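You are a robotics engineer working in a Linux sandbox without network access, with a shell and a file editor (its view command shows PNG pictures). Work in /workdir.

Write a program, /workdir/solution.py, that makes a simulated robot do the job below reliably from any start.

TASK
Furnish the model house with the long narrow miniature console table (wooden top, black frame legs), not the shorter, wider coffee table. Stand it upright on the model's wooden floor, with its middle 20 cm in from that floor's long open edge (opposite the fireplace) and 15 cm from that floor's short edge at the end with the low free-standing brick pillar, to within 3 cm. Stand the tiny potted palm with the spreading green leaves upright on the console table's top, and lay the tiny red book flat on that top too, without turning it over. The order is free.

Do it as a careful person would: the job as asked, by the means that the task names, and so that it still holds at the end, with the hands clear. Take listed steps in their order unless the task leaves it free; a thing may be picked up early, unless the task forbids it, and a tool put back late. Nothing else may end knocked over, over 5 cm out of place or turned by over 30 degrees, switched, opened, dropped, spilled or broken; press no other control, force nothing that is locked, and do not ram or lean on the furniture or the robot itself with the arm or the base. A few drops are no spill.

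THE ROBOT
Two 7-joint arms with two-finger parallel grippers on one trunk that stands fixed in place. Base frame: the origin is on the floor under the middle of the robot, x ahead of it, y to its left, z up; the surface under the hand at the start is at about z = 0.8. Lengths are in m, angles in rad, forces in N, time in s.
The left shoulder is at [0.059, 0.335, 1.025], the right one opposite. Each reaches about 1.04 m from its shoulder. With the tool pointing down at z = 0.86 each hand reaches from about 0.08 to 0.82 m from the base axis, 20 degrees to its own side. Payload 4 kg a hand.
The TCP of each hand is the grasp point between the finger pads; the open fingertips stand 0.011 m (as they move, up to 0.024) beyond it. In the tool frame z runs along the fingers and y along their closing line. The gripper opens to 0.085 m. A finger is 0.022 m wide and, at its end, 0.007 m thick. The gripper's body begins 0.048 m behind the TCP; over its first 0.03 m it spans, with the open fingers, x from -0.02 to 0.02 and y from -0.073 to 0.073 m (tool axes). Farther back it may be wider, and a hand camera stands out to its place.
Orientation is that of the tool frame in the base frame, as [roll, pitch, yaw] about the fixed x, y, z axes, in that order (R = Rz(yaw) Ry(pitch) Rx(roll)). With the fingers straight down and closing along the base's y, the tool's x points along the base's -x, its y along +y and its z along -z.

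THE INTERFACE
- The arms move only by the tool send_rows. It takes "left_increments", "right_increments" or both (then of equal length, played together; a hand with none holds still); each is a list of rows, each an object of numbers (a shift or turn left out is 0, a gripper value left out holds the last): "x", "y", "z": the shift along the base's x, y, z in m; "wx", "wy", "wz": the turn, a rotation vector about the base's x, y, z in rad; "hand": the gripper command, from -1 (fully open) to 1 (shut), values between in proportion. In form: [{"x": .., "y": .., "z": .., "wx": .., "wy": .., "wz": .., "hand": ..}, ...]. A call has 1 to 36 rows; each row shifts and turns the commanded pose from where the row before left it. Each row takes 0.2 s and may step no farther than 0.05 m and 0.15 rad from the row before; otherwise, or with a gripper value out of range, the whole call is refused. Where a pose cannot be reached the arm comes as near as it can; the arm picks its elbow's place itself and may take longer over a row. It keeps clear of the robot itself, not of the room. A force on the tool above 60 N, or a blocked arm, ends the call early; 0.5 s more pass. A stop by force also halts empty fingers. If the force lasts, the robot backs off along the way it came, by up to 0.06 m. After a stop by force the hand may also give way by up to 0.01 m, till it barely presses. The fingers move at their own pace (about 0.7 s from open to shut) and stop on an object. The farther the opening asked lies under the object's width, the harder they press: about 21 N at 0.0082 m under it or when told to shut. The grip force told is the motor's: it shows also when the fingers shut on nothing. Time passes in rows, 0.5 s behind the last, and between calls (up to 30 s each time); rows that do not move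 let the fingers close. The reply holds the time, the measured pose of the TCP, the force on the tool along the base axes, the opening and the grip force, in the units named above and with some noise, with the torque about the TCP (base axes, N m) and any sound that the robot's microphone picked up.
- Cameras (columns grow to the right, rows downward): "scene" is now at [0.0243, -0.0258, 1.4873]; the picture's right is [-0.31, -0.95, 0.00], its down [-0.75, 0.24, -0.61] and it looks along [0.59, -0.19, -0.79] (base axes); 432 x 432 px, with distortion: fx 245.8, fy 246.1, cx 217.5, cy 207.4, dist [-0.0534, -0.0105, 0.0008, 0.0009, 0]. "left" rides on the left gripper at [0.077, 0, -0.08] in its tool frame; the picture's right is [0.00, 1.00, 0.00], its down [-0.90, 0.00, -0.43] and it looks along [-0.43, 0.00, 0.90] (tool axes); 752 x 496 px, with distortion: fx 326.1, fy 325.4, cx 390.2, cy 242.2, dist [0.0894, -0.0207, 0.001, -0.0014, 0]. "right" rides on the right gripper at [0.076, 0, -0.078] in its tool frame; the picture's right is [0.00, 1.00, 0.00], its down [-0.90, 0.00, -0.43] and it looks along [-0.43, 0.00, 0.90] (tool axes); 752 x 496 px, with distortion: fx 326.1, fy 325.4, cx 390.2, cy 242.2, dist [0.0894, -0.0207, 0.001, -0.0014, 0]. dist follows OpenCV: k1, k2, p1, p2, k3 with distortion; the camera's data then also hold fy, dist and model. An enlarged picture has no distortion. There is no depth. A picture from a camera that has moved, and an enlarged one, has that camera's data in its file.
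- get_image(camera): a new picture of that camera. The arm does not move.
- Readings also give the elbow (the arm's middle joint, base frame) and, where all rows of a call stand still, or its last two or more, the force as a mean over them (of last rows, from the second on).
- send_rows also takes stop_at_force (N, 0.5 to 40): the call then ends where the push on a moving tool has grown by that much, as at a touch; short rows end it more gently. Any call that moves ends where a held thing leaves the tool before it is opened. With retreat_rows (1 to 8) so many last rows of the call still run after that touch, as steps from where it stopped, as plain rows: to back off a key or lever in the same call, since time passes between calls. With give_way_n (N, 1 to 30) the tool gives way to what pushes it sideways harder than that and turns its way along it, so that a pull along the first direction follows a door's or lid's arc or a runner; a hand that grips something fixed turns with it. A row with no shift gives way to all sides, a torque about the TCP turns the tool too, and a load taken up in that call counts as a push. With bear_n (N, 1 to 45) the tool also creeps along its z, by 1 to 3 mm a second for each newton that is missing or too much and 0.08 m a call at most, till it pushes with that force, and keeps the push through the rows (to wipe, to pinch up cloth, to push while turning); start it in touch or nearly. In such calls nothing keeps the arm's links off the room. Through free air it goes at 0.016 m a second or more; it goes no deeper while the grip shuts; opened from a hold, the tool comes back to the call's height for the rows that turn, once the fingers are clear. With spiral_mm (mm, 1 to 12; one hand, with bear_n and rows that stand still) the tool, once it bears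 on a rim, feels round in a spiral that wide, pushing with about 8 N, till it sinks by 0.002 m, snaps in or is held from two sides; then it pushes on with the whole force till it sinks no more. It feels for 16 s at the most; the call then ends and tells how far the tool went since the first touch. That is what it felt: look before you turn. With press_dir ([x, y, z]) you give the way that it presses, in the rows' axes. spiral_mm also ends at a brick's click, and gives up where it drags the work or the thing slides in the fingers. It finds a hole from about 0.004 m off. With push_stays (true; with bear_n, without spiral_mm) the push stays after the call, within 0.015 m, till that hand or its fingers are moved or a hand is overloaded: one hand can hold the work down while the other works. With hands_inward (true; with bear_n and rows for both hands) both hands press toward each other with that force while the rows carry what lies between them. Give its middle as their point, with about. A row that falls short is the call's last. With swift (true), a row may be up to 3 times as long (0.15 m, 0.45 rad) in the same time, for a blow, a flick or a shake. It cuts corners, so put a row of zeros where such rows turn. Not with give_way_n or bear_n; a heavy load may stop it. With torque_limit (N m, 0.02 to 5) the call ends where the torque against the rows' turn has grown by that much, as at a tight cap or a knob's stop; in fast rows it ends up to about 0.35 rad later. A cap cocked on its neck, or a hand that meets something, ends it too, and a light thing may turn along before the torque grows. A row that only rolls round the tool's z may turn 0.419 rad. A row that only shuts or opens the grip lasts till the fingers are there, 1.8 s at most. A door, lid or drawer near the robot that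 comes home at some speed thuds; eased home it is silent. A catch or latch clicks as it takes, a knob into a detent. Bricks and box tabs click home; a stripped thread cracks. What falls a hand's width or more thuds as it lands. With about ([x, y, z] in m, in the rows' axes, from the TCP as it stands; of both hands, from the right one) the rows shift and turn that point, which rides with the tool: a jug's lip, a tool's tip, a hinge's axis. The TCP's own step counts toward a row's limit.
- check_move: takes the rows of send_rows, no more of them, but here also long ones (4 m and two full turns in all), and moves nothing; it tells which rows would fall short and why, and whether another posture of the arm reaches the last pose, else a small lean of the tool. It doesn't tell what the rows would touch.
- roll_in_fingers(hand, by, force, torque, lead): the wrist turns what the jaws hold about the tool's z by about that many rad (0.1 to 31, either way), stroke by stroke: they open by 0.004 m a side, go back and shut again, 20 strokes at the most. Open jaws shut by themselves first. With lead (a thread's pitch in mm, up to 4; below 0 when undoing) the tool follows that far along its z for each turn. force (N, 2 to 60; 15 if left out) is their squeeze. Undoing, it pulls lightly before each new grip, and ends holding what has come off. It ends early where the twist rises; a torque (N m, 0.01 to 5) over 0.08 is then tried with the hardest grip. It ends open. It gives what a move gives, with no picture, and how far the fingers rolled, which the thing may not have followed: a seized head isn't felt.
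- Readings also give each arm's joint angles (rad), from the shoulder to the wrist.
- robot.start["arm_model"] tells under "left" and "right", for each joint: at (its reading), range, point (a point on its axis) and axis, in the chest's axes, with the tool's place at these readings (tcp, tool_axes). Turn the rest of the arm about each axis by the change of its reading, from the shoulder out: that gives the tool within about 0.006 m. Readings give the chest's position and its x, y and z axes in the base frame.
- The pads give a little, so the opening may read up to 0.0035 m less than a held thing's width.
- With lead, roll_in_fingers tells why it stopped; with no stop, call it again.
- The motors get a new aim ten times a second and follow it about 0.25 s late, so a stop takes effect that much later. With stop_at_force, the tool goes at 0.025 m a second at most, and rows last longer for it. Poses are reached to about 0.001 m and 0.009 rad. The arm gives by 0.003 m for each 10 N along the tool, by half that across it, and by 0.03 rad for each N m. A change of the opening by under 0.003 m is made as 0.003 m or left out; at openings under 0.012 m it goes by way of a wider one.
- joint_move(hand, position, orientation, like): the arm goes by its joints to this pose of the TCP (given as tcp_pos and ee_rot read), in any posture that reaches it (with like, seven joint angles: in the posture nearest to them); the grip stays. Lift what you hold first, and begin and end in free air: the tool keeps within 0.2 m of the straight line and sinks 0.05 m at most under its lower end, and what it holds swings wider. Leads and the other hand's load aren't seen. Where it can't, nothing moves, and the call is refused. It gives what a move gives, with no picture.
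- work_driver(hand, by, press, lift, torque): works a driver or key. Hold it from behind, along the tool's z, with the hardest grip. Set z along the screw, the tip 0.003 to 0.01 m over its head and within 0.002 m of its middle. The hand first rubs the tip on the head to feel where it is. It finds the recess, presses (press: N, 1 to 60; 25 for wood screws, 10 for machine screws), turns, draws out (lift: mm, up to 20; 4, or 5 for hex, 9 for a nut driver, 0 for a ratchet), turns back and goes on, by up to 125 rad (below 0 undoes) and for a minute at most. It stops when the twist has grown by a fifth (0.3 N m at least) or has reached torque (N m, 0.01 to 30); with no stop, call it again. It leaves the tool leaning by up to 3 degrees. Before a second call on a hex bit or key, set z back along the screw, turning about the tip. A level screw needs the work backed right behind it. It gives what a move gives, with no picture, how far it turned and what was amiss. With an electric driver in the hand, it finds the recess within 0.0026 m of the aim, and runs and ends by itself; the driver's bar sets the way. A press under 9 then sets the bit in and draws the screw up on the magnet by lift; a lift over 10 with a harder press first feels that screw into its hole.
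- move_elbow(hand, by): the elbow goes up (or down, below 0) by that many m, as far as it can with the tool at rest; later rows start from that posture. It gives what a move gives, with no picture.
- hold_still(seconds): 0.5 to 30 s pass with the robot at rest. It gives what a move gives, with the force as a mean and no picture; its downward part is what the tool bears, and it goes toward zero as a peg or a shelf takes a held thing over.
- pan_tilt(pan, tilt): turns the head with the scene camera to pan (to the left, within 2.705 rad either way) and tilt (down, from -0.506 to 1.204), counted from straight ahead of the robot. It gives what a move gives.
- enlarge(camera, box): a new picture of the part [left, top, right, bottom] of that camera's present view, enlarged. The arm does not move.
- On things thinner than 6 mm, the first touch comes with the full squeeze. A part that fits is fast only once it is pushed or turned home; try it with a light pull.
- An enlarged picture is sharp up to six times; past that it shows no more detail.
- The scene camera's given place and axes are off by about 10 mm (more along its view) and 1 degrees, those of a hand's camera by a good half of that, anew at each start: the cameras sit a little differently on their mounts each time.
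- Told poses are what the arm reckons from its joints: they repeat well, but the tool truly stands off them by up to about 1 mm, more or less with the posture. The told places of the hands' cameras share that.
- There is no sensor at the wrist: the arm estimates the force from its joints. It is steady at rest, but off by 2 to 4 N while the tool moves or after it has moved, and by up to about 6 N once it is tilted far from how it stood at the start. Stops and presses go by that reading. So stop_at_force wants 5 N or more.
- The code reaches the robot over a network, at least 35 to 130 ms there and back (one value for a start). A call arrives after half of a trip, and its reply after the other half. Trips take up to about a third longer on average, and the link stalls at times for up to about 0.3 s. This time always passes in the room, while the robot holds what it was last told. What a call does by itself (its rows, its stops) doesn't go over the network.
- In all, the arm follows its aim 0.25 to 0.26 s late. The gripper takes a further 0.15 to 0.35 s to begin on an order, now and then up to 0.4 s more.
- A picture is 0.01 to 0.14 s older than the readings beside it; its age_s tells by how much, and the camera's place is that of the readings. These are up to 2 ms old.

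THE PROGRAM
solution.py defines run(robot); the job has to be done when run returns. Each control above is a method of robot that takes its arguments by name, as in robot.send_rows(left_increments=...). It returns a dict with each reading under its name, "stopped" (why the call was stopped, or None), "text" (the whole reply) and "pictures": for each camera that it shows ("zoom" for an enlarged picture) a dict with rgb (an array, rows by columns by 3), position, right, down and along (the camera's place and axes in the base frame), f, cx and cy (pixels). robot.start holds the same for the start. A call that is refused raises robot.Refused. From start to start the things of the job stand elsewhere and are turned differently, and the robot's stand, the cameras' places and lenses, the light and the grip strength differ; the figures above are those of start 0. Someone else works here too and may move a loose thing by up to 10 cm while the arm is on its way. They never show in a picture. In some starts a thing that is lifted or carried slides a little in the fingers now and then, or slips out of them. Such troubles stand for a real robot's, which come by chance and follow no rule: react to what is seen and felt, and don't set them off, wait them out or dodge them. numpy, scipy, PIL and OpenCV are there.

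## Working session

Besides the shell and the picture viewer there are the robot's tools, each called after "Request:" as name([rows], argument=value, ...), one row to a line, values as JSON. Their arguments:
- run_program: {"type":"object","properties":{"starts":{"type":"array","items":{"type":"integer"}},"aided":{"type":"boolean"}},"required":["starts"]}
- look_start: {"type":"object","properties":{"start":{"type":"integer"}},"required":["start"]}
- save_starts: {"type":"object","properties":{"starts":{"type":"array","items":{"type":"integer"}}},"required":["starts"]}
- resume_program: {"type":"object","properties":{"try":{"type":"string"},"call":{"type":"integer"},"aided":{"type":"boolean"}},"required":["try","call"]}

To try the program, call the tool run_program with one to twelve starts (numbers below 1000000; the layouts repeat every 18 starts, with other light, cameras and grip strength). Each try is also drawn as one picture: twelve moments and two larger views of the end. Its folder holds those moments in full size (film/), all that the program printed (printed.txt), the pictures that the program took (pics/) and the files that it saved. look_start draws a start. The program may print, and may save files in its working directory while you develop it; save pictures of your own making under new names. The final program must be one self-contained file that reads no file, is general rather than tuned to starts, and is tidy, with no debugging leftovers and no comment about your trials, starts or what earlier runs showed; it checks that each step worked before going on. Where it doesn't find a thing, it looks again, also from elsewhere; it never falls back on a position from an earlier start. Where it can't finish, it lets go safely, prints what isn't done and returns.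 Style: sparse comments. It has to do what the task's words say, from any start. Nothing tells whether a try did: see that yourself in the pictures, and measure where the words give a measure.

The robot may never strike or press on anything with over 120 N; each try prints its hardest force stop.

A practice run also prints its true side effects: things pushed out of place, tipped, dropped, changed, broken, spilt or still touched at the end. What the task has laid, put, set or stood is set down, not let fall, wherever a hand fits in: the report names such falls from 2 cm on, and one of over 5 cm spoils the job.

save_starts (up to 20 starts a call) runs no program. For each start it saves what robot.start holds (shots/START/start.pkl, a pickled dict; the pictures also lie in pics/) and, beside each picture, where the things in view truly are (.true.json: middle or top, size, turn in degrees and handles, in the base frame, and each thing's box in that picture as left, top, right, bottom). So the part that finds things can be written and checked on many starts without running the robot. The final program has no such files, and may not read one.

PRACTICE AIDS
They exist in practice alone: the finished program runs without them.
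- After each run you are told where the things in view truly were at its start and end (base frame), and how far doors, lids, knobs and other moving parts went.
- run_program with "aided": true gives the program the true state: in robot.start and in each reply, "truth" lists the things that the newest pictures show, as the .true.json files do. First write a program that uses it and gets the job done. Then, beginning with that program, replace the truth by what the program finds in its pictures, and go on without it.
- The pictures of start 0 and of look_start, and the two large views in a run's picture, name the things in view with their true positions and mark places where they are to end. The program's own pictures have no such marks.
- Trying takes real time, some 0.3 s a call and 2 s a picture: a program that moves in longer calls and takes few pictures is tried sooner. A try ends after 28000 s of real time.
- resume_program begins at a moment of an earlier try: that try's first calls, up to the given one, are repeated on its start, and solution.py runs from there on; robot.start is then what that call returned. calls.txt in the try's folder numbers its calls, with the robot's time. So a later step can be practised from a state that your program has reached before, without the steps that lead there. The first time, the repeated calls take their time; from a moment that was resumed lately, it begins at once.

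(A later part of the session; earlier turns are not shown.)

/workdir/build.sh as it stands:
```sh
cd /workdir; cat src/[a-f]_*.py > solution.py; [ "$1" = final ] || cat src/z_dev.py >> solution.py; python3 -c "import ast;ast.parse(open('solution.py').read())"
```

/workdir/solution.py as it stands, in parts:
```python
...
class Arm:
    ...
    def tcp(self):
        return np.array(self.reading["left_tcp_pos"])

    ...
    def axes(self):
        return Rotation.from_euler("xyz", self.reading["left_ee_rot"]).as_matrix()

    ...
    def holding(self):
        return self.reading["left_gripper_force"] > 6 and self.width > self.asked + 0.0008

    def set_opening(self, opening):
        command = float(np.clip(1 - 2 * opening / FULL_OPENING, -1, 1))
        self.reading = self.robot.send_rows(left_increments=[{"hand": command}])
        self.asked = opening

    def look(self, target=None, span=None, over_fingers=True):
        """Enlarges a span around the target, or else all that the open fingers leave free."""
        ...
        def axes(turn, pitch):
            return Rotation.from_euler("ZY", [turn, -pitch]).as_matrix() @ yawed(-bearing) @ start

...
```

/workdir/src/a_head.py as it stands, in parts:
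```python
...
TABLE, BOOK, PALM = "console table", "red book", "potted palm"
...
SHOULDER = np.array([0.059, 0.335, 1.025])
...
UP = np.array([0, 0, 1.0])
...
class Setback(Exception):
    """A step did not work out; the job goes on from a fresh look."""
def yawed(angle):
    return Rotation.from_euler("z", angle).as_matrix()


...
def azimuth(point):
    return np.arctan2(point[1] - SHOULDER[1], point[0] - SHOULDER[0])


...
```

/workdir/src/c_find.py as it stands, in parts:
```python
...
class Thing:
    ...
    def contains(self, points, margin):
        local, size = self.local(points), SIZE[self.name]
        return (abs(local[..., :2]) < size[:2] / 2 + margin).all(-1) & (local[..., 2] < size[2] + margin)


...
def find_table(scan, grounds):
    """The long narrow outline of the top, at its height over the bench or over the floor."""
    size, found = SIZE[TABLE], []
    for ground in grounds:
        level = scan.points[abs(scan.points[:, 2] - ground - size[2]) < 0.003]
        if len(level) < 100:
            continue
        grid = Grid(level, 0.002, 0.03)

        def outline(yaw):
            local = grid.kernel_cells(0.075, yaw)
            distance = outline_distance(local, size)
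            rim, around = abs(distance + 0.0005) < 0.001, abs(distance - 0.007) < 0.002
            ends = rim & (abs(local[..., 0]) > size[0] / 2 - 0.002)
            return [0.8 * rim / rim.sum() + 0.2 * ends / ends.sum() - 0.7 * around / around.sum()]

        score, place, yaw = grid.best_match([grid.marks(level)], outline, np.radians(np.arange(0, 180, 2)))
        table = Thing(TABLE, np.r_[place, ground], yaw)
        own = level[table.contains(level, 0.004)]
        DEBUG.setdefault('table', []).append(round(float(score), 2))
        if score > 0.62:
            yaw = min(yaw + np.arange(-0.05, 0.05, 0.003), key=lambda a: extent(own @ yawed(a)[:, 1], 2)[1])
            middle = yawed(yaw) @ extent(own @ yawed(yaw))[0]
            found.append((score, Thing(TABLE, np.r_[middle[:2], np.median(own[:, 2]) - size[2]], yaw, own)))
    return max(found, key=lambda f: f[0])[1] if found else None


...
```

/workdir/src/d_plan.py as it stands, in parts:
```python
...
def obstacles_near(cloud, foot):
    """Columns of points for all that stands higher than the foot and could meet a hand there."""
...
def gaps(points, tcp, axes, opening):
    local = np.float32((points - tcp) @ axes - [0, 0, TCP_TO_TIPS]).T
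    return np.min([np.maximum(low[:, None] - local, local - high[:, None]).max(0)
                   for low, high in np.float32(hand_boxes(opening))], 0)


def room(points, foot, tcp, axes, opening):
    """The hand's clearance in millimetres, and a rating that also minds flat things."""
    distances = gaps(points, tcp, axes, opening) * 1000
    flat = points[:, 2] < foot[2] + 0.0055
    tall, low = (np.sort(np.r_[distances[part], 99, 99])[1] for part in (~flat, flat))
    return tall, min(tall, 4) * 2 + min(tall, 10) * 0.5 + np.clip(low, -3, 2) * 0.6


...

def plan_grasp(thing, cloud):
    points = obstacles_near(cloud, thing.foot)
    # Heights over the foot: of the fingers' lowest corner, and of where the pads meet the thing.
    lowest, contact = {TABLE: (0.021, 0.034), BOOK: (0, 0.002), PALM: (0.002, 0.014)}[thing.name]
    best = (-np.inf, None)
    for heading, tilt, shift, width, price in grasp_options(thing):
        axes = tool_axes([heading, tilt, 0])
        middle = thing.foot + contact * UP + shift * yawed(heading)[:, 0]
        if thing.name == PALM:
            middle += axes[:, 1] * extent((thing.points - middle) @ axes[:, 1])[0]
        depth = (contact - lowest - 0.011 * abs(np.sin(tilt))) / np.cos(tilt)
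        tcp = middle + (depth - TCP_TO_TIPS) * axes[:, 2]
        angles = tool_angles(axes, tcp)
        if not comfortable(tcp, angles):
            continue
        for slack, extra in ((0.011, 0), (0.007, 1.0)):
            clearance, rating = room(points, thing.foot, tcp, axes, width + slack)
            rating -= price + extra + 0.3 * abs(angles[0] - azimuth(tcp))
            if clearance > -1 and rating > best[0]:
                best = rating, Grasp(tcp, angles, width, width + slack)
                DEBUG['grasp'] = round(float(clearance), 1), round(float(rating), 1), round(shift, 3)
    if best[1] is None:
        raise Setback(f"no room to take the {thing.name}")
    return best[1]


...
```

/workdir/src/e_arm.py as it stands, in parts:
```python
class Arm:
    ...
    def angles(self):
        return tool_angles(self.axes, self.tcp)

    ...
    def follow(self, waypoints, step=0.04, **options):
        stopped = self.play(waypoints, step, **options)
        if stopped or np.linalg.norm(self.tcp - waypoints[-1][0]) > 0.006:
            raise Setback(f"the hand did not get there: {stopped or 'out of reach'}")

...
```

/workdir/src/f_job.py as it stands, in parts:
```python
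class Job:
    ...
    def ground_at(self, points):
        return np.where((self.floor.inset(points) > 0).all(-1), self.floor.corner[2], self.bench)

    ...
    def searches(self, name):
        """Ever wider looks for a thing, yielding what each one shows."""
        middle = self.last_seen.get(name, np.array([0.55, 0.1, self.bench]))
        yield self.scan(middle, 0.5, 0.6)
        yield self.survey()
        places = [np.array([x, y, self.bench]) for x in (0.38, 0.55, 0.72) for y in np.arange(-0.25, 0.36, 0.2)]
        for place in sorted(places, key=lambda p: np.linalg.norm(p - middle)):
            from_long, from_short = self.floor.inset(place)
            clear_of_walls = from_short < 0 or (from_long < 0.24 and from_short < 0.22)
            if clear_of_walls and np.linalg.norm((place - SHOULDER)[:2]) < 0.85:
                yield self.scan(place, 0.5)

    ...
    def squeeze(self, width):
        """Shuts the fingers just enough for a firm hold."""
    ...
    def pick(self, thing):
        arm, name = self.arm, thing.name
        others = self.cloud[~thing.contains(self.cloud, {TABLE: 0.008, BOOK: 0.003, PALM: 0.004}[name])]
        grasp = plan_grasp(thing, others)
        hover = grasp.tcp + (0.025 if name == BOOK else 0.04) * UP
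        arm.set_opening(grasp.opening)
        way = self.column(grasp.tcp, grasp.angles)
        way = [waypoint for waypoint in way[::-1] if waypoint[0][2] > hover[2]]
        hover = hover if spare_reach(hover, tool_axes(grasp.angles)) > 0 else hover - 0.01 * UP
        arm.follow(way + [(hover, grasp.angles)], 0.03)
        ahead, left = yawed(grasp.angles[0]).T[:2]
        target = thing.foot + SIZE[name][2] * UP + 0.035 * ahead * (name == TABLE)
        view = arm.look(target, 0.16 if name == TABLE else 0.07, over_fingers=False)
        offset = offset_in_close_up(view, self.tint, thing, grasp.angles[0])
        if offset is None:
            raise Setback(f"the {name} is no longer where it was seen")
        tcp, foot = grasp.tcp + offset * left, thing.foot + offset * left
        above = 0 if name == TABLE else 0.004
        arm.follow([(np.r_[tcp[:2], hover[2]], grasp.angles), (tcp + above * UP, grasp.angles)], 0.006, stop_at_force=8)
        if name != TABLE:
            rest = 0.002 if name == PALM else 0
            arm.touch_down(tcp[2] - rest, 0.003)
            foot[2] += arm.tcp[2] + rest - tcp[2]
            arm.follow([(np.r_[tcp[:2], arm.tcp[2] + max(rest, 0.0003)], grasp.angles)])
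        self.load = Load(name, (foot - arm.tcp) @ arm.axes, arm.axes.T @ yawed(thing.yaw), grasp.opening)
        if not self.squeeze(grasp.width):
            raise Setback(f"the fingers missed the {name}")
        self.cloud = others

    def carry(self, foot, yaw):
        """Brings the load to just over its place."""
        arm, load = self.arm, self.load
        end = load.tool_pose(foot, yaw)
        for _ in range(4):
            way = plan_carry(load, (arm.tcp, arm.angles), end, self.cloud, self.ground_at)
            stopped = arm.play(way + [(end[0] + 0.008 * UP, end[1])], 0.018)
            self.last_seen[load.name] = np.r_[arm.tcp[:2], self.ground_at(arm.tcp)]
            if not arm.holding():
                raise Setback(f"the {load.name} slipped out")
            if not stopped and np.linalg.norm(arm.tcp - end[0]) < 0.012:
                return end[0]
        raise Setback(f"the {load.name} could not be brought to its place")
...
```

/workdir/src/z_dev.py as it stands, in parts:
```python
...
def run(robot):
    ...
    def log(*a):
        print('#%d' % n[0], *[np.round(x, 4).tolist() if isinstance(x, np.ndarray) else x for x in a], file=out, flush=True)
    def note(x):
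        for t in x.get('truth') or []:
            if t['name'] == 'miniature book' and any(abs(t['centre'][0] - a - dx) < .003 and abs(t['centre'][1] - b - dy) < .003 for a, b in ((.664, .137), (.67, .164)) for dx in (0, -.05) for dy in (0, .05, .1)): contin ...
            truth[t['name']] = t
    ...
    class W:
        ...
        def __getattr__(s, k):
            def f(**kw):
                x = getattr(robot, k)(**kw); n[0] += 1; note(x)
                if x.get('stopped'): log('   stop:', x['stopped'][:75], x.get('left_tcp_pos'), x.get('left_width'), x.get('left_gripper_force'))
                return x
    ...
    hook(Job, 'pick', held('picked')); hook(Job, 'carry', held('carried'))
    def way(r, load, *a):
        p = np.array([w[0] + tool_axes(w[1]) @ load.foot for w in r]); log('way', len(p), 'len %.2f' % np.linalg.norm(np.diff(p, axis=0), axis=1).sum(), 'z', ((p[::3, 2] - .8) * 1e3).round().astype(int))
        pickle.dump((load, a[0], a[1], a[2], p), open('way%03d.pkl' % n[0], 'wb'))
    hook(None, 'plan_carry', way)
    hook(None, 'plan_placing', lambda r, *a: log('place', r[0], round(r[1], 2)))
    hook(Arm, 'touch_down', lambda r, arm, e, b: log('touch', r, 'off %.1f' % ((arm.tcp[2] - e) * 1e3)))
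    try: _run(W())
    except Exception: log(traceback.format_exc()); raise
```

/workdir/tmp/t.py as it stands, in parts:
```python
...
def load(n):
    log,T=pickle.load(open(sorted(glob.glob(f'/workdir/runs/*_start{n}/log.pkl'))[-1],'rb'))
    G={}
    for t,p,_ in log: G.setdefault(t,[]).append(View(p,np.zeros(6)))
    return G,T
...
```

View /workdir/tmp/v.png

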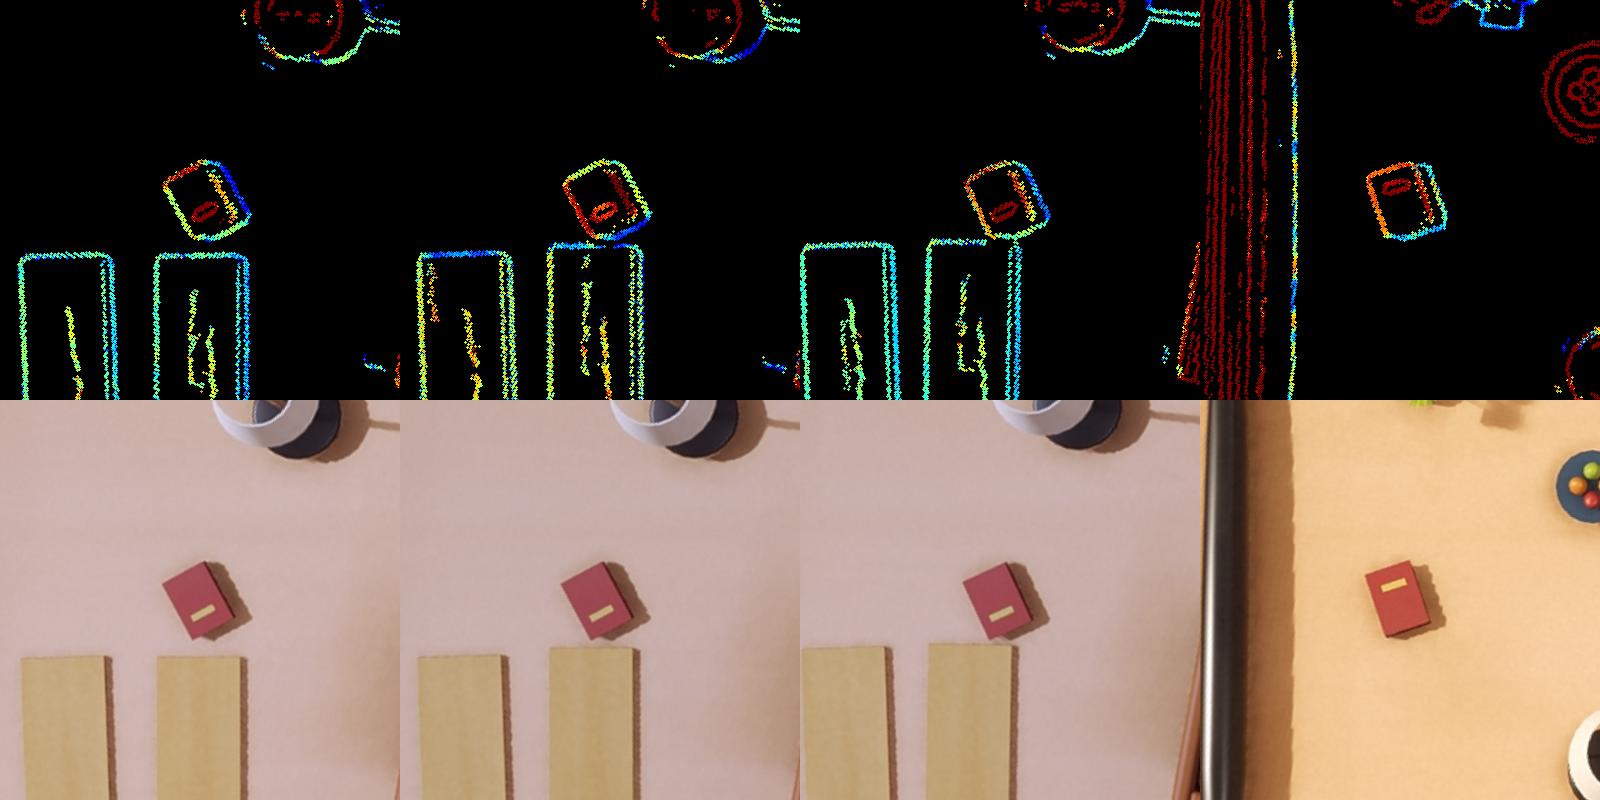

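```bash
cd /workdir && cat src/[a-f]_*.py > solution.py && cat >> solution.py <<'E'

def run(robot):
    class A(Arm):
        def __init__(s, r): s.robot, s.reading, s.mount = r, r.start, np.zeros(6); s.lens = robot.get_image(camera="left")["pictures"]["left"]
    arm = A(robot)
    def show(tag):
        r = arm.reading
        print(tag, arm.tcp.round(4), r["left_width"], r["left_gripper_force"], r["left_contact_force"], r.get("stopped"))
    def dz(d): arm.reading = robot.send_rows(left_increments=[{"z": d}, {"z": 0.0}, {"z": 0.0}])
    show("begin")
    for press in (0.001, 0.002, 0.003):
        dz(-press); show("press %g" % press)
        arm.set_opening(0.0125); show(" closed"); arm.look(arm.tcp + arm.axes[:, 2] * .022, .06, False)
        dz(press + 0.006); show(" up"); arm.look(arm.tcp + arm.axes[:, 2] * .022, .06, False)
        if arm.holding(): dz(-0.006); arm.set_opening(0.027)
        else: arm.set_opening(0.027); dz(-0.006)
E
```

```text
(no output)
```

Request:
resume_program(try="012_start101", call=92)

```text
start 101: the program ran to its end; ended at 178 s after 22 calls; force stops 0; side effects: none; picture: runs/015_start101/film.png
truly, at the start (base frame, m): miniature console table middle [0.529, 0.032, 0.818], turned 92.0 degrees; model right room floor top [0.435, -0.1, 0.812], turned 90.0 degrees; miniature potted palm middle [0.617, 0.135, 0.811], turned -120.0 degrees; miniature console top top [0.529, 0.032, 0.837], turned 92.0 degrees; miniature book middle [0.449, 0.225, 0.802], turned 119.0 degrees; miniature box tree middle [0.303, -0.263, 0.928], turned 90.0 degrees; miniature floor lamp middle [0.495, 0.2, 0.841], turned 90.0 degrees; miniature grey sofa middle [0.457, -0.255, 0.832], turned 94.0 degrees; resin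 armchair print middle [0.415, 0.361, 0.822], turned -180.0 degrees; soft dusting brush middle [0.525, 0.296, 0.805], turned 179.0 degrees; miniature log middle [0.313, -0.27, 0.844], turned 90.0 degrees; miniature log middle [0.312, -0.278, 0.847], turned 90.0 degrees; floor veneer strip middle [0.38, 0.257, 0.801], turned -178.0 degrees; model house middle [0.45, -0.36, 1.006], turned 90.0 degrees; floor veneer strip middle [0.38, 0.225, 0.801], turned -180.0 degrees; miniature log middle [0.311, -0.285, 0.844], turned 90.0 degrees
truly, at the end (base frame, m): miniature console table middle [0.451, -0.148, 0.831], turned 90.0 degrees; model right room floor top [0.435, -0.1, 0.812], turned 90.0 degrees; miniature console top top [0.451, -0.148, 0.849], turned 90.0 degrees; miniature book middle [0.45, 0.222, 0.802], turned 118.0 degrees; miniature floor lamp middle [0.495, 0.2, 0.841], turned 90.0 degrees; miniature lamp switch middle [0.507, 0.198, 0.803], slid to 0.0 (shut 0.0, open 0.004); floor veneer strip middle [0.385, 0.227, 0.801], turned 179.0 degrees; floor veneer strip middle [0.38, 0.257, 0.801], turned -178.0 degrees; miniature armchair middle [0.42, 0.145, 0.818], turned 170.0 degrees; soft dusting brush middle [0.525, 0.296, 0.805], turned 179.0 degrees; miniature fruit bowl middle [0.565, 0.205, 0.804], turned 90.0 degrees; miniature vase middle [0.565, 0.17, 0.808], turned 90.0 degrees; resin armchair print middle [0.415, 0.361, 0.822], turned -180.0 degrees; miniature coffee table middle [0.54, 0.115, 0.81], turned 87.0 degrees; miniature armchair middle [0.425, 0.065, 0.818], turned -175.0 degrees; steel drip tray middle [0.415, 0.396, 0.806], turned 90.0 degrees
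truly, parts that move: miniature lamp switch slides from 0 (shut) to 4 (open) mm: 0 at the start, 0 to 0 on the way, 0 at the end
begin [0.4494 0.2246 0.8252] 0.0271 0.1 [1.0, -0.1, 1.6] None
press 0.001 [0.4495 0.2246 0.8251] 0.0271 0.5 [1.0, 0.0, 3.6] None
 closed [0.4494 0.224  0.8273] 0.0129 1.0 [-2.3, 0.6, 8.8] None
 up [0.4491 0.2247 0.8308] 0.0125 0.0 [0.0, 0.9, -1.0] None
press 0.002 [0.4493 0.2246 0.8249] 0.0271 0.2 [1.0, 1.5, 5.0] None
 closed [0.4509 0.2239 0.8273] 0.0125 0.1 [2.0, 0.6, 8.8] None
 up [0.4493 0.2247 0.8312] 0.0125 0.1 [1.2, -0.4, -0.6] None
press 0.003 [0.4497 0.2247 0.8248] 0.0277 0.3 [-0.4, 2.2, 5.6] None
 closed [0.45   0.2237 0.8269] 0.0132 1.5 [-1.7, 0.7, 11.4] None
 up [0.449  0.2246 0.8313] 0.0129 0.0 [1.1, 1.2, 0.0] None
```

```bash
cd /workdir && python3 - <<'E'
import re
def sub(p,a,b):
    s=open(p).read(); assert s.count(a)==1,(p,a,s.count(a)); open(p,'w').write(s.replace(a,b))
sub('src/c_find.py','if score > 0.62:','if score > 0.68:')
sub('src/d_plan.py','''def plan_grasp(thing, cloud):
    points = obstacles_near(cloud, thing.foot)
''','''def plan_grasp(thing, cloud):
    points = obstacles_near(cloud, thing.foot)
    # Under a fingertip even a veneer is too much for the thin book, so every edge near it counts.
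    edges = cloud[thing.contains(cloud, 0.03) & ~thing.contains(cloud, 0.006), :2]
    edges = np.insert(edges, 2, thing.foot[2] + 0.0015, -1)
''')
sub('src/d_plan.py','''            rating -= price + extra + 0.3 * abs(angles[0] - azimuth(tcp))
''','''            rating -= price + extra + 0.3 * abs(angles[0] - azimuth(tcp))
            if thing.name == BOOK:
                rating -= min((gaps(edges, tcp, axes, width + slack) < 0.001).sum() / 4, 5)
''')
sub('src/f_job.py','''            arm.follow([(np.r_[tcp[:2], arm.tcp[2] + max(rest, 0.0003)], grasp.angles)])
''','''            arm.follow([(np.r_[tcp[:2], arm.tcp[2] + rest], grasp.angles)])
''')
sub('src/f_job.py','''        if not self.squeeze(grasp.width):
            raise Setback(f"the fingers missed the {name}")
        self.cloud = others
''','''        if not self.squeeze(grasp.width):
            if name == BOOK and foot[2] < self.ground_at(foot) + 0.01:
                self.slide_clear(thing)
            raise Setback(f"the fingers missed the {name}")
        self.cloud = others

    def slide_clear(self, book):
        """The fingertips have ridden up on the book: draws it toward barer ground."""
        arm = self.arm
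        edges = spatial.cKDTree(self.cloud[~book.contains(self.cloud, 0.006), :2])
        points = obstacles_near(self.cloud[~book.contains(self.cloud, 0.003)], book.foot + 0.003 * UP)
        shifts = [0.016 * yawed(angle)[:, 0] for angle in np.arange(16) * np.pi / 8]
        shifts = [s for s in shifts if room(points, book.foot, arm.tcp + s, arm.axes, arm.width)[0] > 1]
        shift = max(shifts, key=lambda s: edges.query((book.foot + s)[:2], 8)[0][-1], default=np.zeros(3))
        arm.follow([(arm.tcp + shift, arm.angles), (arm.tcp + shift + 0.012 * UP, arm.angles)], 0.004)
''')
sub('src/f_job.py','''            if clear_of_walls and np.linalg.norm((place - SHOULDER)[:2]) < 0.85:''','''            if clear_of_walls and np.linalg.norm((place - SHOULDER)[:2]) < 0.8:''')
sub('src/z_dev.py','''x = getattr(robot, k)(**kw); n[0] += 1; note(x)''','''x = getattr(robot, k)(**kw); n[0] += 1; note(x)
                if n[0] > 420: raise SystemError('too long')''')
sub('src/z_dev.py','''    except Exception: log(traceback.format_exc()); raise''','''    except Exception: log(traceback.format_exc()); print('CRASH', traceback.format_exc()[-300:])''')
E
sh build.sh; grep -n "out of reach" runs/012_start100/dev.txt | head -3; sed -n 24,30p runs/012_start100/dev.txt | cut -c1-100; python3 - <<'E'
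import json,glob
for n in range(18):
    T={}
    for f in glob.glob(f'/workdir/shots/{n}/pics/*.true.json'):
        for t in json.load(open(f)) if isinstance(json.load(open(f)),list) else json.load(open(f)).get('things',[]):
            T.setdefault(t['name'],set()).add(tuple(t['centre']))
    print(n,{k[-6:]:v for k,v in T.items() if k in('miniature book','miniature potted palm','miniature console table','miniature floor lamp')})
E
```

```text
#97    stop: stopped in row 8 (left hand): the held thing left the tool; the commanded p [0.5526, -0
#109 scan 4 [0.2, 0.85] ('table', [0.5008, -0.1468, 0.8112], 90, ([0.501, -0.147, 0.831], 0.0, 0)) (
#109 undone ['red book', 'potted palm']
#117 scan 4 [0.24, 0.75] ('table', [0.5009, -0.1476, 0.8116], 91, ([0.501, -0.147, 0.831], 0.0, 0)) 
#117 grasp red book [0.5569, -0.1321, 0.8346] [0.3222, -0.0, 0.0] 0.012 0.023 (12.5, 13.9, np.float6
#120 offset None 
#120 SETBACK in pick the red book is no longer where it was seenTraceback (most recent call last):
  File "<stdin>", line 6, in <module>
KeyError: 'centre'
```

Request:
run_program(starts=[101,102,103,104,105,106], aided=true)

```text
start 101: the program ran to its end; ended at 346 s after 199 calls; force stops 0; side effects: none; picture: runs/016_start101/film.png
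truly, at the start (base frame, m): miniature console table middle [0.529, 0.032, 0.818], turned 92.0 degrees; model right room floor top [0.435, -0.1, 0.812], turned 90.0 degrees; miniature potted palm middle [0.617, 0.135, 0.811], turned -120.0 degrees; miniature console top top [0.529, 0.032, 0.837], turned 92.0 degrees; miniature book middle [0.449, 0.225, 0.802], turned 119.0 degrees; miniature box tree middle [0.303, -0.263, 0.928], turned 90.0 degrees; miniature floor lamp middle [0.495, 0.2, 0.841], turned 90.0 degrees; miniature grey sofa middle [0.457, -0.255, 0.832], turned 94.0 degrees; resin armchair print middle [0.415, 0.361, 0.822], turned -180.0 degrees; soft dusting brush middle [0.525, 0.296, 0.805], turned 179.0 degrees; miniature log middle [0.313, -0.27, 0.844], turned 90.0 degrees; miniature log middle [0.312, -0.278, 0.847], turned 90.0 degrees; floor veneer strip middle [0.38, 0.257, 0.801], turned -178.0 degrees; model house middle [0.45, -0.36, 1.006], turned 90.0 degrees; floor veneer strip middle [0.38, 0.225, 0.801], turned -180.0 degrees; miniature log middle [0.311, -0.285, 0.844], turned 90.0 degrees
truly, at the end (base frame, m): miniature console table middle [0.451, -0.149, 0.831], turned 90.0 degrees; model right room floor top [0.435, -0.1, 0.812], turned 90.0 degrees; miniature potted palm middle [0.456, -0.15, 0.86], turned -67.0 degrees; miniature console top top [0.451, -0.149, 0.849], turned 90.0 degrees; miniature book middle [0.417, -0.15, 0.851], turned 90.0 degrees; miniature armchair middle [0.425, 0.065, 0.818], turned -175.0 degrees; miniature armchair middle [0.42, 0.145, 0.818], turned 170.0 degrees; miniature coffee table middle [0.54, 0.115, 0.81], turned 87.0 degrees; miniature rug middle [0.279, 0.088, 0.801],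 its own corners [[0.351, 0.038, 0.801], [0.347, 0.136, 0.801], [0.208, 0.137, 0.801], [0.213, 0.039, 0.801]], 100% lying open; miniature grey sofa middle [0.457, -0.255, 0.832], turned 94.0 degrees; miniature floor lamp middle [0.495, 0.2, 0.841], turned 90.0 degrees; miniature vase middle [0.565, 0.17, 0.808], turned 90.0 degrees; miniature cushion middle [0.668, 0.042, 0.804], turned 102.0 degrees; floor veneer strip middle [0.381, 0.226, 0.801], turned -180.0 degrees; model house middle [0.45, -0.36, 1.006], turned 90.0 degrees; miniature fruit bowl middle [0.565, 0.205, 0.804], turned 90.0 degrees
truly, parts that move: keep box lid turns from 0 (shut) to 105 (open) degrees: -0 at the start, -0 to -0 on the way, -0 at the end; miniature lamp switch slides from 0 (shut) to 4 (open) mm: 0 at the start, 0 to 0 on the way, 0 at the end
the fingers missed the red book
the red book slipped out
Done.

start 102: the program ran to its end; ended at 330 s after 199 calls; force stops 0; side effects: none; picture: runs/016_start102/film.png
truly, at the start (base frame, m): miniature console table middle [0.557, 0.085, 0.818], turned 92.0 degrees; model right room floor top [0.435, -0.05, 0.812], turned 90.0 degrees; miniature potted palm middle [0.706, 0.181, 0.811], turned -168.0 degrees; miniature console top top [0.557, 0.085, 0.837], turned 92.0 degrees; miniature book middle [0.394, 0.253, 0.802], turned -104.0 degrees; miniature grey sofa middle [0.456, -0.205, 0.832], turned 94.0 degrees; soft dusting brush middle [0.525, 0.346, 0.805], turned 179.0 degrees; miniature floor lamp middle [0.495, 0.25, 0.841], turned 90.0 degrees; resin armchair print middle [0.415, 0.411, 0.822], turned -180.0 degrees; plywood floor panel middle [0.535, 0.49, 0.804], turned 91.0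 degrees; miniature log middle [0.659, 0.338, 0.807], turned 90.0 degrees; miniature fruit bowl middle [0.565, 0.255, 0.804], turned 90.0 degrees; miniature log middle [0.313, -0.22, 0.844], turned 90.0 degrees; miniature log middle [0.311, -0.228, 0.847], turned 90.0 degrees; miniature log middle [0.668, 0.322, 0.807], turned 90.0 degrees; steel drip tray middle [0.415, 0.446, 0.806], turned 90.0 degrees
truly, at the end (base frame, m): miniature console table middle [0.451, -0.097, 0.831], turned 90.0 degrees; model right room floor top [0.435, -0.05, 0.812], turned 90.0 degrees; miniature potted palm middle [0.496, -0.096, 0.86], turned -86.0 degrees; miniature console top top [0.451, -0.097, 0.849], turned 90.0 degrees; miniature book middle [0.416, -0.097, 0.851], turned -89.0 degrees; miniature armchair middle [0.425, 0.115, 0.818], turned -175.0 degrees; miniature armchair middle [0.42, 0.195, 0.818], turned 170.0 degrees; miniature coffee table middle [0.54, 0.165, 0.81], turned 87.0 degrees; miniature rug middle [0.276, 0.138, 0.801], its own corners [[0.346, 0.084, 0.801], [0.346, 0.182, 0.801], [0.208, 0.19, 0.801], [0.207, 0.092, 0.801]], 100% lying open; miniature grey sofa middle [0.456, -0.205, 0.832], turned 94.0 degrees; miniature floor lamp middle [0.495, 0.25, 0.841], turned 90.0 degrees; miniature vase middle [0.565, 0.22, 0.808], turned 90.0 degrees; floor veneer strip middle [0.383, 0.274, 0.801], turned -180.0 degrees; model house middle [0.45, -0.31, 1.006], turned 90.0 degrees; miniature cushion middle [0.668, 0.092, 0.804], turned 102.0 degrees; miniature fruit bowl middle [0.565, 0.255, 0.804], turned 90.0 degrees
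truly, parts that move: miniature lamp switch slides from 0 (shut) to 4 (open) mm: 0 at the start, 0 to 0 on the way, 0 at the end; keep box lid turns from 0 (shut) to 105 (open) degrees: -0 at the start, -0 to -0 on the way, -0 at the end
the fingers missed the red book
the red book slipped out
Done.

start 103: the program ran to its end; ended at 236 s after 142 calls; force stops 0; side effects: none; picture: runs/016_start103/film.png
truly, at the start (base frame, m): miniature console table middle [0.588, 0.039, 0.818], turned 92.0 degrees; model right room floor top [0.485, -0.1, 0.812], turned 90.0 degrees; miniature console top top [0.588, 0.039, 0.837], turned 92.0 degrees; miniature book middle [0.585, 0.22, 0.802], turned 97.0 degrees; miniature floor lamp middle [0.545, 0.2, 0.841], turned 90.0 degrees; resin armchair print middle [0.465, 0.361, 0.822], turned -180.0 degrees; floor veneer strip middle [0.43, 0.257, 0.801], turned -178.0 degrees; floor veneer strip middle [0.43, 0.225, 0.801], turned -180.0 degrees; soft dusting brush middle [0.575, 0.296, 0.805], turned 179.0 degrees; miniature armchair middle [0.47, 0.145, 0.818], turned 170.0 degrees; keep box lid middle [0.294, 0.25, 0.858], turned to -0.0 degrees (shut 0.0, open 105.0); miniature box tree middle [0.353, -0.263, 0.928], turned 90.0 degrees; steel drip tray middle [0.465, 0.396, 0.806], turned 90.0 degrees; resin footstool print middle [0.465, 0.436, 0.815], turned -180.0 degrees; miniature fruit bowl middle [0.615, 0.205, 0.804], turned 90.0 degrees; wooden keep box middle [0.29, 0.25, 0.827], turned 90.0 degrees
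truly, at the end (base frame, m): miniature console table middle [0.5, -0.149, 0.831], turned 90.0 degrees; model right room floor top [0.485, -0.1, 0.812], turned 90.0 degrees; miniature potted palm middle [0.504, -0.149, 0.86], turned -141.0 degrees; miniature console top top [0.5, -0.149, 0.849], turned 90.0 degrees; miniature book middle [0.465, -0.149, 0.851], turned 90.0 degrees; miniature armchair middle [0.475, 0.065, 0.818], turned -175.0 degrees; miniature armchair middle [0.47, 0.145, 0.818], turned 170.0 degrees; miniature coffee table middle [0.59, 0.115, 0.81], turned 87.0 degrees; miniature rug middle [0.326, 0.088, 0.801], its own corners [[0.396, 0.033, 0.801], [0.397, 0.132, 0.801], [0.258, 0.14, 0.801], [0.257, 0.042, 0.801]], 100% lying open; miniature grey sofa middle [0.506, -0.255, 0.832], turned 94.0 degrees; miniature floor lamp middle [0.545, 0.2, 0.841], turned 90.0 degrees; miniature vase middle [0.615, 0.17, 0.808], turned 90.0 degrees; model house middle [0.5, -0.36, 1.006], turned 90.0 degrees; floor veneer strip middle [0.43, 0.225, 0.801], turned -180.0 degrees; miniature fruit bowl middle [0.615, 0.205, 0.804], turned 90.0 degrees; keep box lid middle [0.294, 0.25, 0.858], turned to -0.0 degrees (shut 0.0, open 105.0)
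truly, parts that move: keep box lid turns from 0 (shut) to 105 (open) degrees: -0 at the start, -0 to -0 on the way, -0 at the end; miniature lamp switch slides from 0 (shut) to 4 (open) mm: 0 at the start, 0 to 0 on the way, 0 at the end
Done.

start 104: the program ran to its end; ended at 233 s after 141 calls; force stops 0; side effects: none; picture: runs/016_start104/film.png
truly, at the start (base frame, m): miniature console table middle [0.595, -0.02, 0.818], turned 92.0 degrees; model right room floor top [0.485, -0.15, 0.812], turned 90.0 degrees; miniature potted palm middle [0.699, 0.128, 0.811], turned 124.0 degrees; miniature console top top [0.595, -0.02, 0.837], turned 92.0 degrees; miniature book middle [0.557, 0.019, 0.802], turned -38.0 degrees; miniature grey sofa middle [0.507, -0.305, 0.832], turned 94.0 degrees; model house middle [0.5, -0.41, 1.006], turned 90.0 degrees; miniature log middle [0.363, -0.32, 0.844], turned 90.0 degrees; miniature log middle [0.362, -0.328, 0.847], turned 90.0 degrees; miniature log middle [0.361, -0.335, 0.844], turned 90.0 degrees; miniature log middle [0.361, -0.315, 0.834], turned 90.0 degrees; miniature log middle [0.363, -0.334, 0.835], turned 90.0 degrees; keep box lid middle [0.294, 0.2, 0.858], turned to -0.0 degrees (shut 0.0, open 105.0); miniature armchair middle [0.47, 0.095, 0.818], turned 170.0 degrees; miniature floor lamp middle [0.545, 0.15, 0.841], turned 90.0 degrees; floor veneer strip middle [0.43, 0.175, 0.801], turned -180.0 degrees
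truly, at the end (base frame, m): miniature console table middle [0.5, -0.2, 0.831], turned 90.0 degrees; model right room floor top [0.485, -0.15, 0.812], turned 90.0 degrees; miniature potted palm middle [0.506, -0.199, 0.86], turned 151.0 degrees; miniature console top top [0.5, -0.2, 0.849], turned 90.0 degrees; miniature book middle [0.466, -0.201, 0.851], turned -90.0 degrees; miniature armchair middle [0.475, 0.015, 0.818], turned -175.0 degrees; miniature armchair middle [0.47, 0.095, 0.818], turned 170.0 degrees; miniature coffee table middle [0.59, 0.065, 0.81], turned 87.0 degrees; miniature rug middle [0.326, 0.038, 0.801], its own corners [[0.396, -0.016, 0.801], [0.396, 0.082, 0.801], [0.258, 0.09, 0.801], [0.257, -0.008, 0.801]], 100% lying open; miniature grey sofa middle [0.507, -0.305, 0.832], turned 94.0 degrees; miniature floor lamp middle [0.545, 0.15, 0.841], turned 90.0 degrees; miniature vase middle [0.615, 0.12, 0.808], turned 90.0 degrees; model house middle [0.5, -0.41, 1.006], turned 90.0 degrees; floor veneer strip middle [0.43, 0.175, 0.801], turned -180.0 degrees; miniature cushion middle [0.718, -0.008, 0.804], turned 102.0 degrees; miniature fruit bowl middle [0.615, 0.155, 0.804], turned 90.0 degrees
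truly, parts that move: keep box lid turns from 0 (shut) to 105 (open) degrees: -0 at the start, -0 to -0 on the way, -0 at the end; miniature lamp switch slides from 0 (shut) to 4 (open) mm: 0 at the start, 0 to 0 on the way, 0 at the end; curing box door turns from 0 (shut) to 115 (open) degrees: 0 at the start, 0 to 0 on the way, 0 at the end
Done.

start 105: the program ran to its end; ended at 328 s after 200 calls; force stops 0; side effects: none; picture: runs/016_start105/film.png
truly, at the start (base frame, m): miniature console table middle [0.56, 0.013, 0.818], turned 92.0 degrees; model right room floor top [0.435, -0.15, 0.812], turned 90.0 degrees; miniature potted palm middle [0.638, 0.135, 0.811], turned 30.0 degrees; miniature console top top [0.56, 0.013, 0.837], turned 92.0 degrees; miniature book middle [0.609, 0.187, 0.802], turned -150.0 degrees; miniature grey sofa middle [0.457, -0.305, 0.832], turned 94.0 degrees; keep box lid middle [0.244, 0.2, 0.858], turned to -0.0 degrees (shut 0.0, open 105.0); miniature armchair middle [0.425, 0.015, 0.818], turned -175.0 degrees; miniature floor lamp middle [0.495, 0.15, 0.841], turned 90.0 degrees; resin armchair print middle [0.415, 0.311, 0.822], turned -180.0 degrees; floor veneer strip middle [0.38, 0.207, 0.801], turned -178.0 degrees; floor veneer strip middle [0.38, 0.175, 0.801], turned -180.0 degrees; miniature armchair middle [0.42, 0.095, 0.818], turned 170.0 degrees; miniature log middle [0.313, -0.32, 0.844], turned 90.0 degrees; soft dusting brush middle [0.525, 0.246, 0.805], turned 179.0 degrees; miniature log middle [0.312, -0.328, 0.847], turned 90.0 degrees
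truly, at the end (base frame, m): miniature console table middle [0.45, -0.198, 0.831], turned 90.0 degrees; model right room floor top [0.435, -0.15, 0.812], turned 90.0 degrees; miniature potted palm middle [0.456, -0.198, 0.86], turned 26.0 degrees; miniature console top top [0.45, -0.198, 0.849], turned 90.0 degrees; miniature book middle [0.415, -0.198, 0.851], turned 90.0 degrees; miniature armchair middle [0.425, 0.015, 0.818], turned -175.0 degrees; miniature armchair middle [0.42, 0.095, 0.818], turned 170.0 degrees; miniature coffee table middle [0.54, 0.065, 0.81], turned 87.0 degrees; miniature rug middle [0.276, 0.038, 0.801], its own corners [[0.346, -0.016, 0.801], [0.346, 0.082, 0.801], [0.208, 0.09, 0.801], [0.207, -0.008, 0.801]], 100% lying open; miniature grey sofa middle [0.457, -0.305, 0.832], turned 94.0 degrees; miniature floor lamp middle [0.495, 0.15, 0.841], turned 90.0 degrees; miniature vase middle [0.565, 0.12, 0.808], turned 90.0 degrees; floor veneer strip middle [0.38, 0.175, 0.801], turned -180.0 degrees; model house middle [0.45, -0.41, 1.006], turned 90.0 degrees; miniature fruit bowl middle [0.565, 0.155, 0.804], turned 90.0 degrees; keep box lid middle [0.244, 0.2, 0.858], turned to -0.0 degrees (shut 0.0, open 105.0)
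truly, parts that move: keep box lid turns from 0 (shut) to 105 (open) degrees: -0 at the start, -0 to -0 on the way, -0 at the end; miniature lamp switch slides from 0 (shut) to 4 (open) mm: 0 at the start, 0 to 0 on the way, 0 at the end; curing box door turns from 0 (shut) to 115 (open) degrees: 0 at the start, 0 to 0 on the way, 0 at the end
the fingers missed the red book
the red book is no longer where it was seen
Done.

start 106: the program ran to its end; ended at 655 s after 421 calls; force stops 0; side effects: console tipped; palm tipped; picture: runs/016_start106/film.png
truly, at the start (base frame, m): miniature console table middle [0.541, 0.248, 0.818], turned 92.0 degrees; model right room floor top [0.435, -0.1, 0.812], turned 90.0 degrees; miniature potted palm middle [0.619, 0.059, 0.811], turned 58.0 degrees; miniature console top top [0.541, 0.248, 0.837], turned 92.0 degrees; miniature book middle [0.617, 0.023, 0.802], turned -90.0 degrees; miniature grey sofa middle [0.457, -0.255, 0.832], turned 94.0 degrees; resin armchair print middle [0.415, 0.361, 0.822], turned -180.0 degrees; soft dusting brush middle [0.525, 0.296, 0.805], turned 179.0 degrees; miniature floor lamp middle [0.495, 0.2, 0.841], turned 90.0 degrees; miniature armchair middle [0.425, 0.065, 0.818], turned -175.0 degrees; steel drip tray middle [0.415, 0.396, 0.806], turned 90.0 degrees; resin footstool print middle [0.415, 0.436, 0.815], turned -180.0 degrees; floor veneer strip middle [0.38, 0.257, 0.801], turned -178.0 degrees; miniature cushion middle [0.668, 0.042, 0.804], turned 102.0 degrees; miniature coffee table middle [0.54, 0.115, 0.81], turned 87.0 degrees; floor veneer strip middle [0.38, 0.225, 0.801], turned -180.0 degrees
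truly, at the end (base frame, m): miniature console table middle [0.533, -0.131, 0.824], turned -102.0 degrees; model right room floor top [0.435, -0.1, 0.812], turned 90.0 degrees; miniature potted palm middle [0.548, -0.151, 0.84], turned -66.0 degrees; miniature console top top [0.534, -0.15, 0.824], turned -102.0 degrees; miniature book middle [0.508, -0.189, 0.814], turned -72.0 degrees; miniature coffee table middle [0.54, 0.115, 0.81], turned 87.0 degrees; miniature vase middle [0.565, 0.17, 0.808], turned 90.0 degrees; miniature cushion middle [0.662, 0.134, 0.804], turned 125.0 degrees; miniature floor lamp middle [0.495, 0.2, 0.841], turned 90.0 degrees; miniature cushion middle [0.668, 0.042, 0.804], turned 102.0 degrees; miniature book middle [0.614, 0.187, 0.802], turned 100.0 degrees; miniature cushion middle [0.696, 0.076, 0.804], turned 58.0 degrees; miniature fruit bowl middle [0.565, 0.205, 0.804], turned 90.0 degrees; miniature book middle [0.62, 0.214, 0.802], turned 125.0 degrees; miniature cushion middle [0.69, 0.175, 0.804], turned 94.0 degrees; miniature lamp switch middle [0.507, 0.198, 0.803], slid to 0.0 (shut 0.0, open 0.004)
truly, parts that move: keep box lid turns from 0 (shut) to 105 (open) degrees: -0 at the start, -0 to -0 on the way, -0 at the end; curing box door turns from 0 (shut) to 115 (open) degrees: 0 at the start, 0 to 0 on the way, 0 at the end; miniature lamp switch slides from 0 (shut) to 4 (open) mm: 0 at the start, 0 to 0 on the way, 0 at the end
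the potted palm slipped out
no room to take the potted palm
nothing bears the potted palm
the potted palm slipped out
nothing bears the potted palm
CRASH nts": rows[first:first + 36]}, **options)
                   ~~~~~~~~~~~~~~~~~~~~^^^^^^^^^^^^^^^^^^^^^^^^^^^^^^^^^^^^^^^^^^^^^^^^^^^^^^^^^^^^^
  File "solution.py", line 990, in f
    if n[0] > 420: raise SystemError('too long')
                   ^^^^^^^^^^^^^^^^^^^^^^^^^^^^^
SystemError: too long
```

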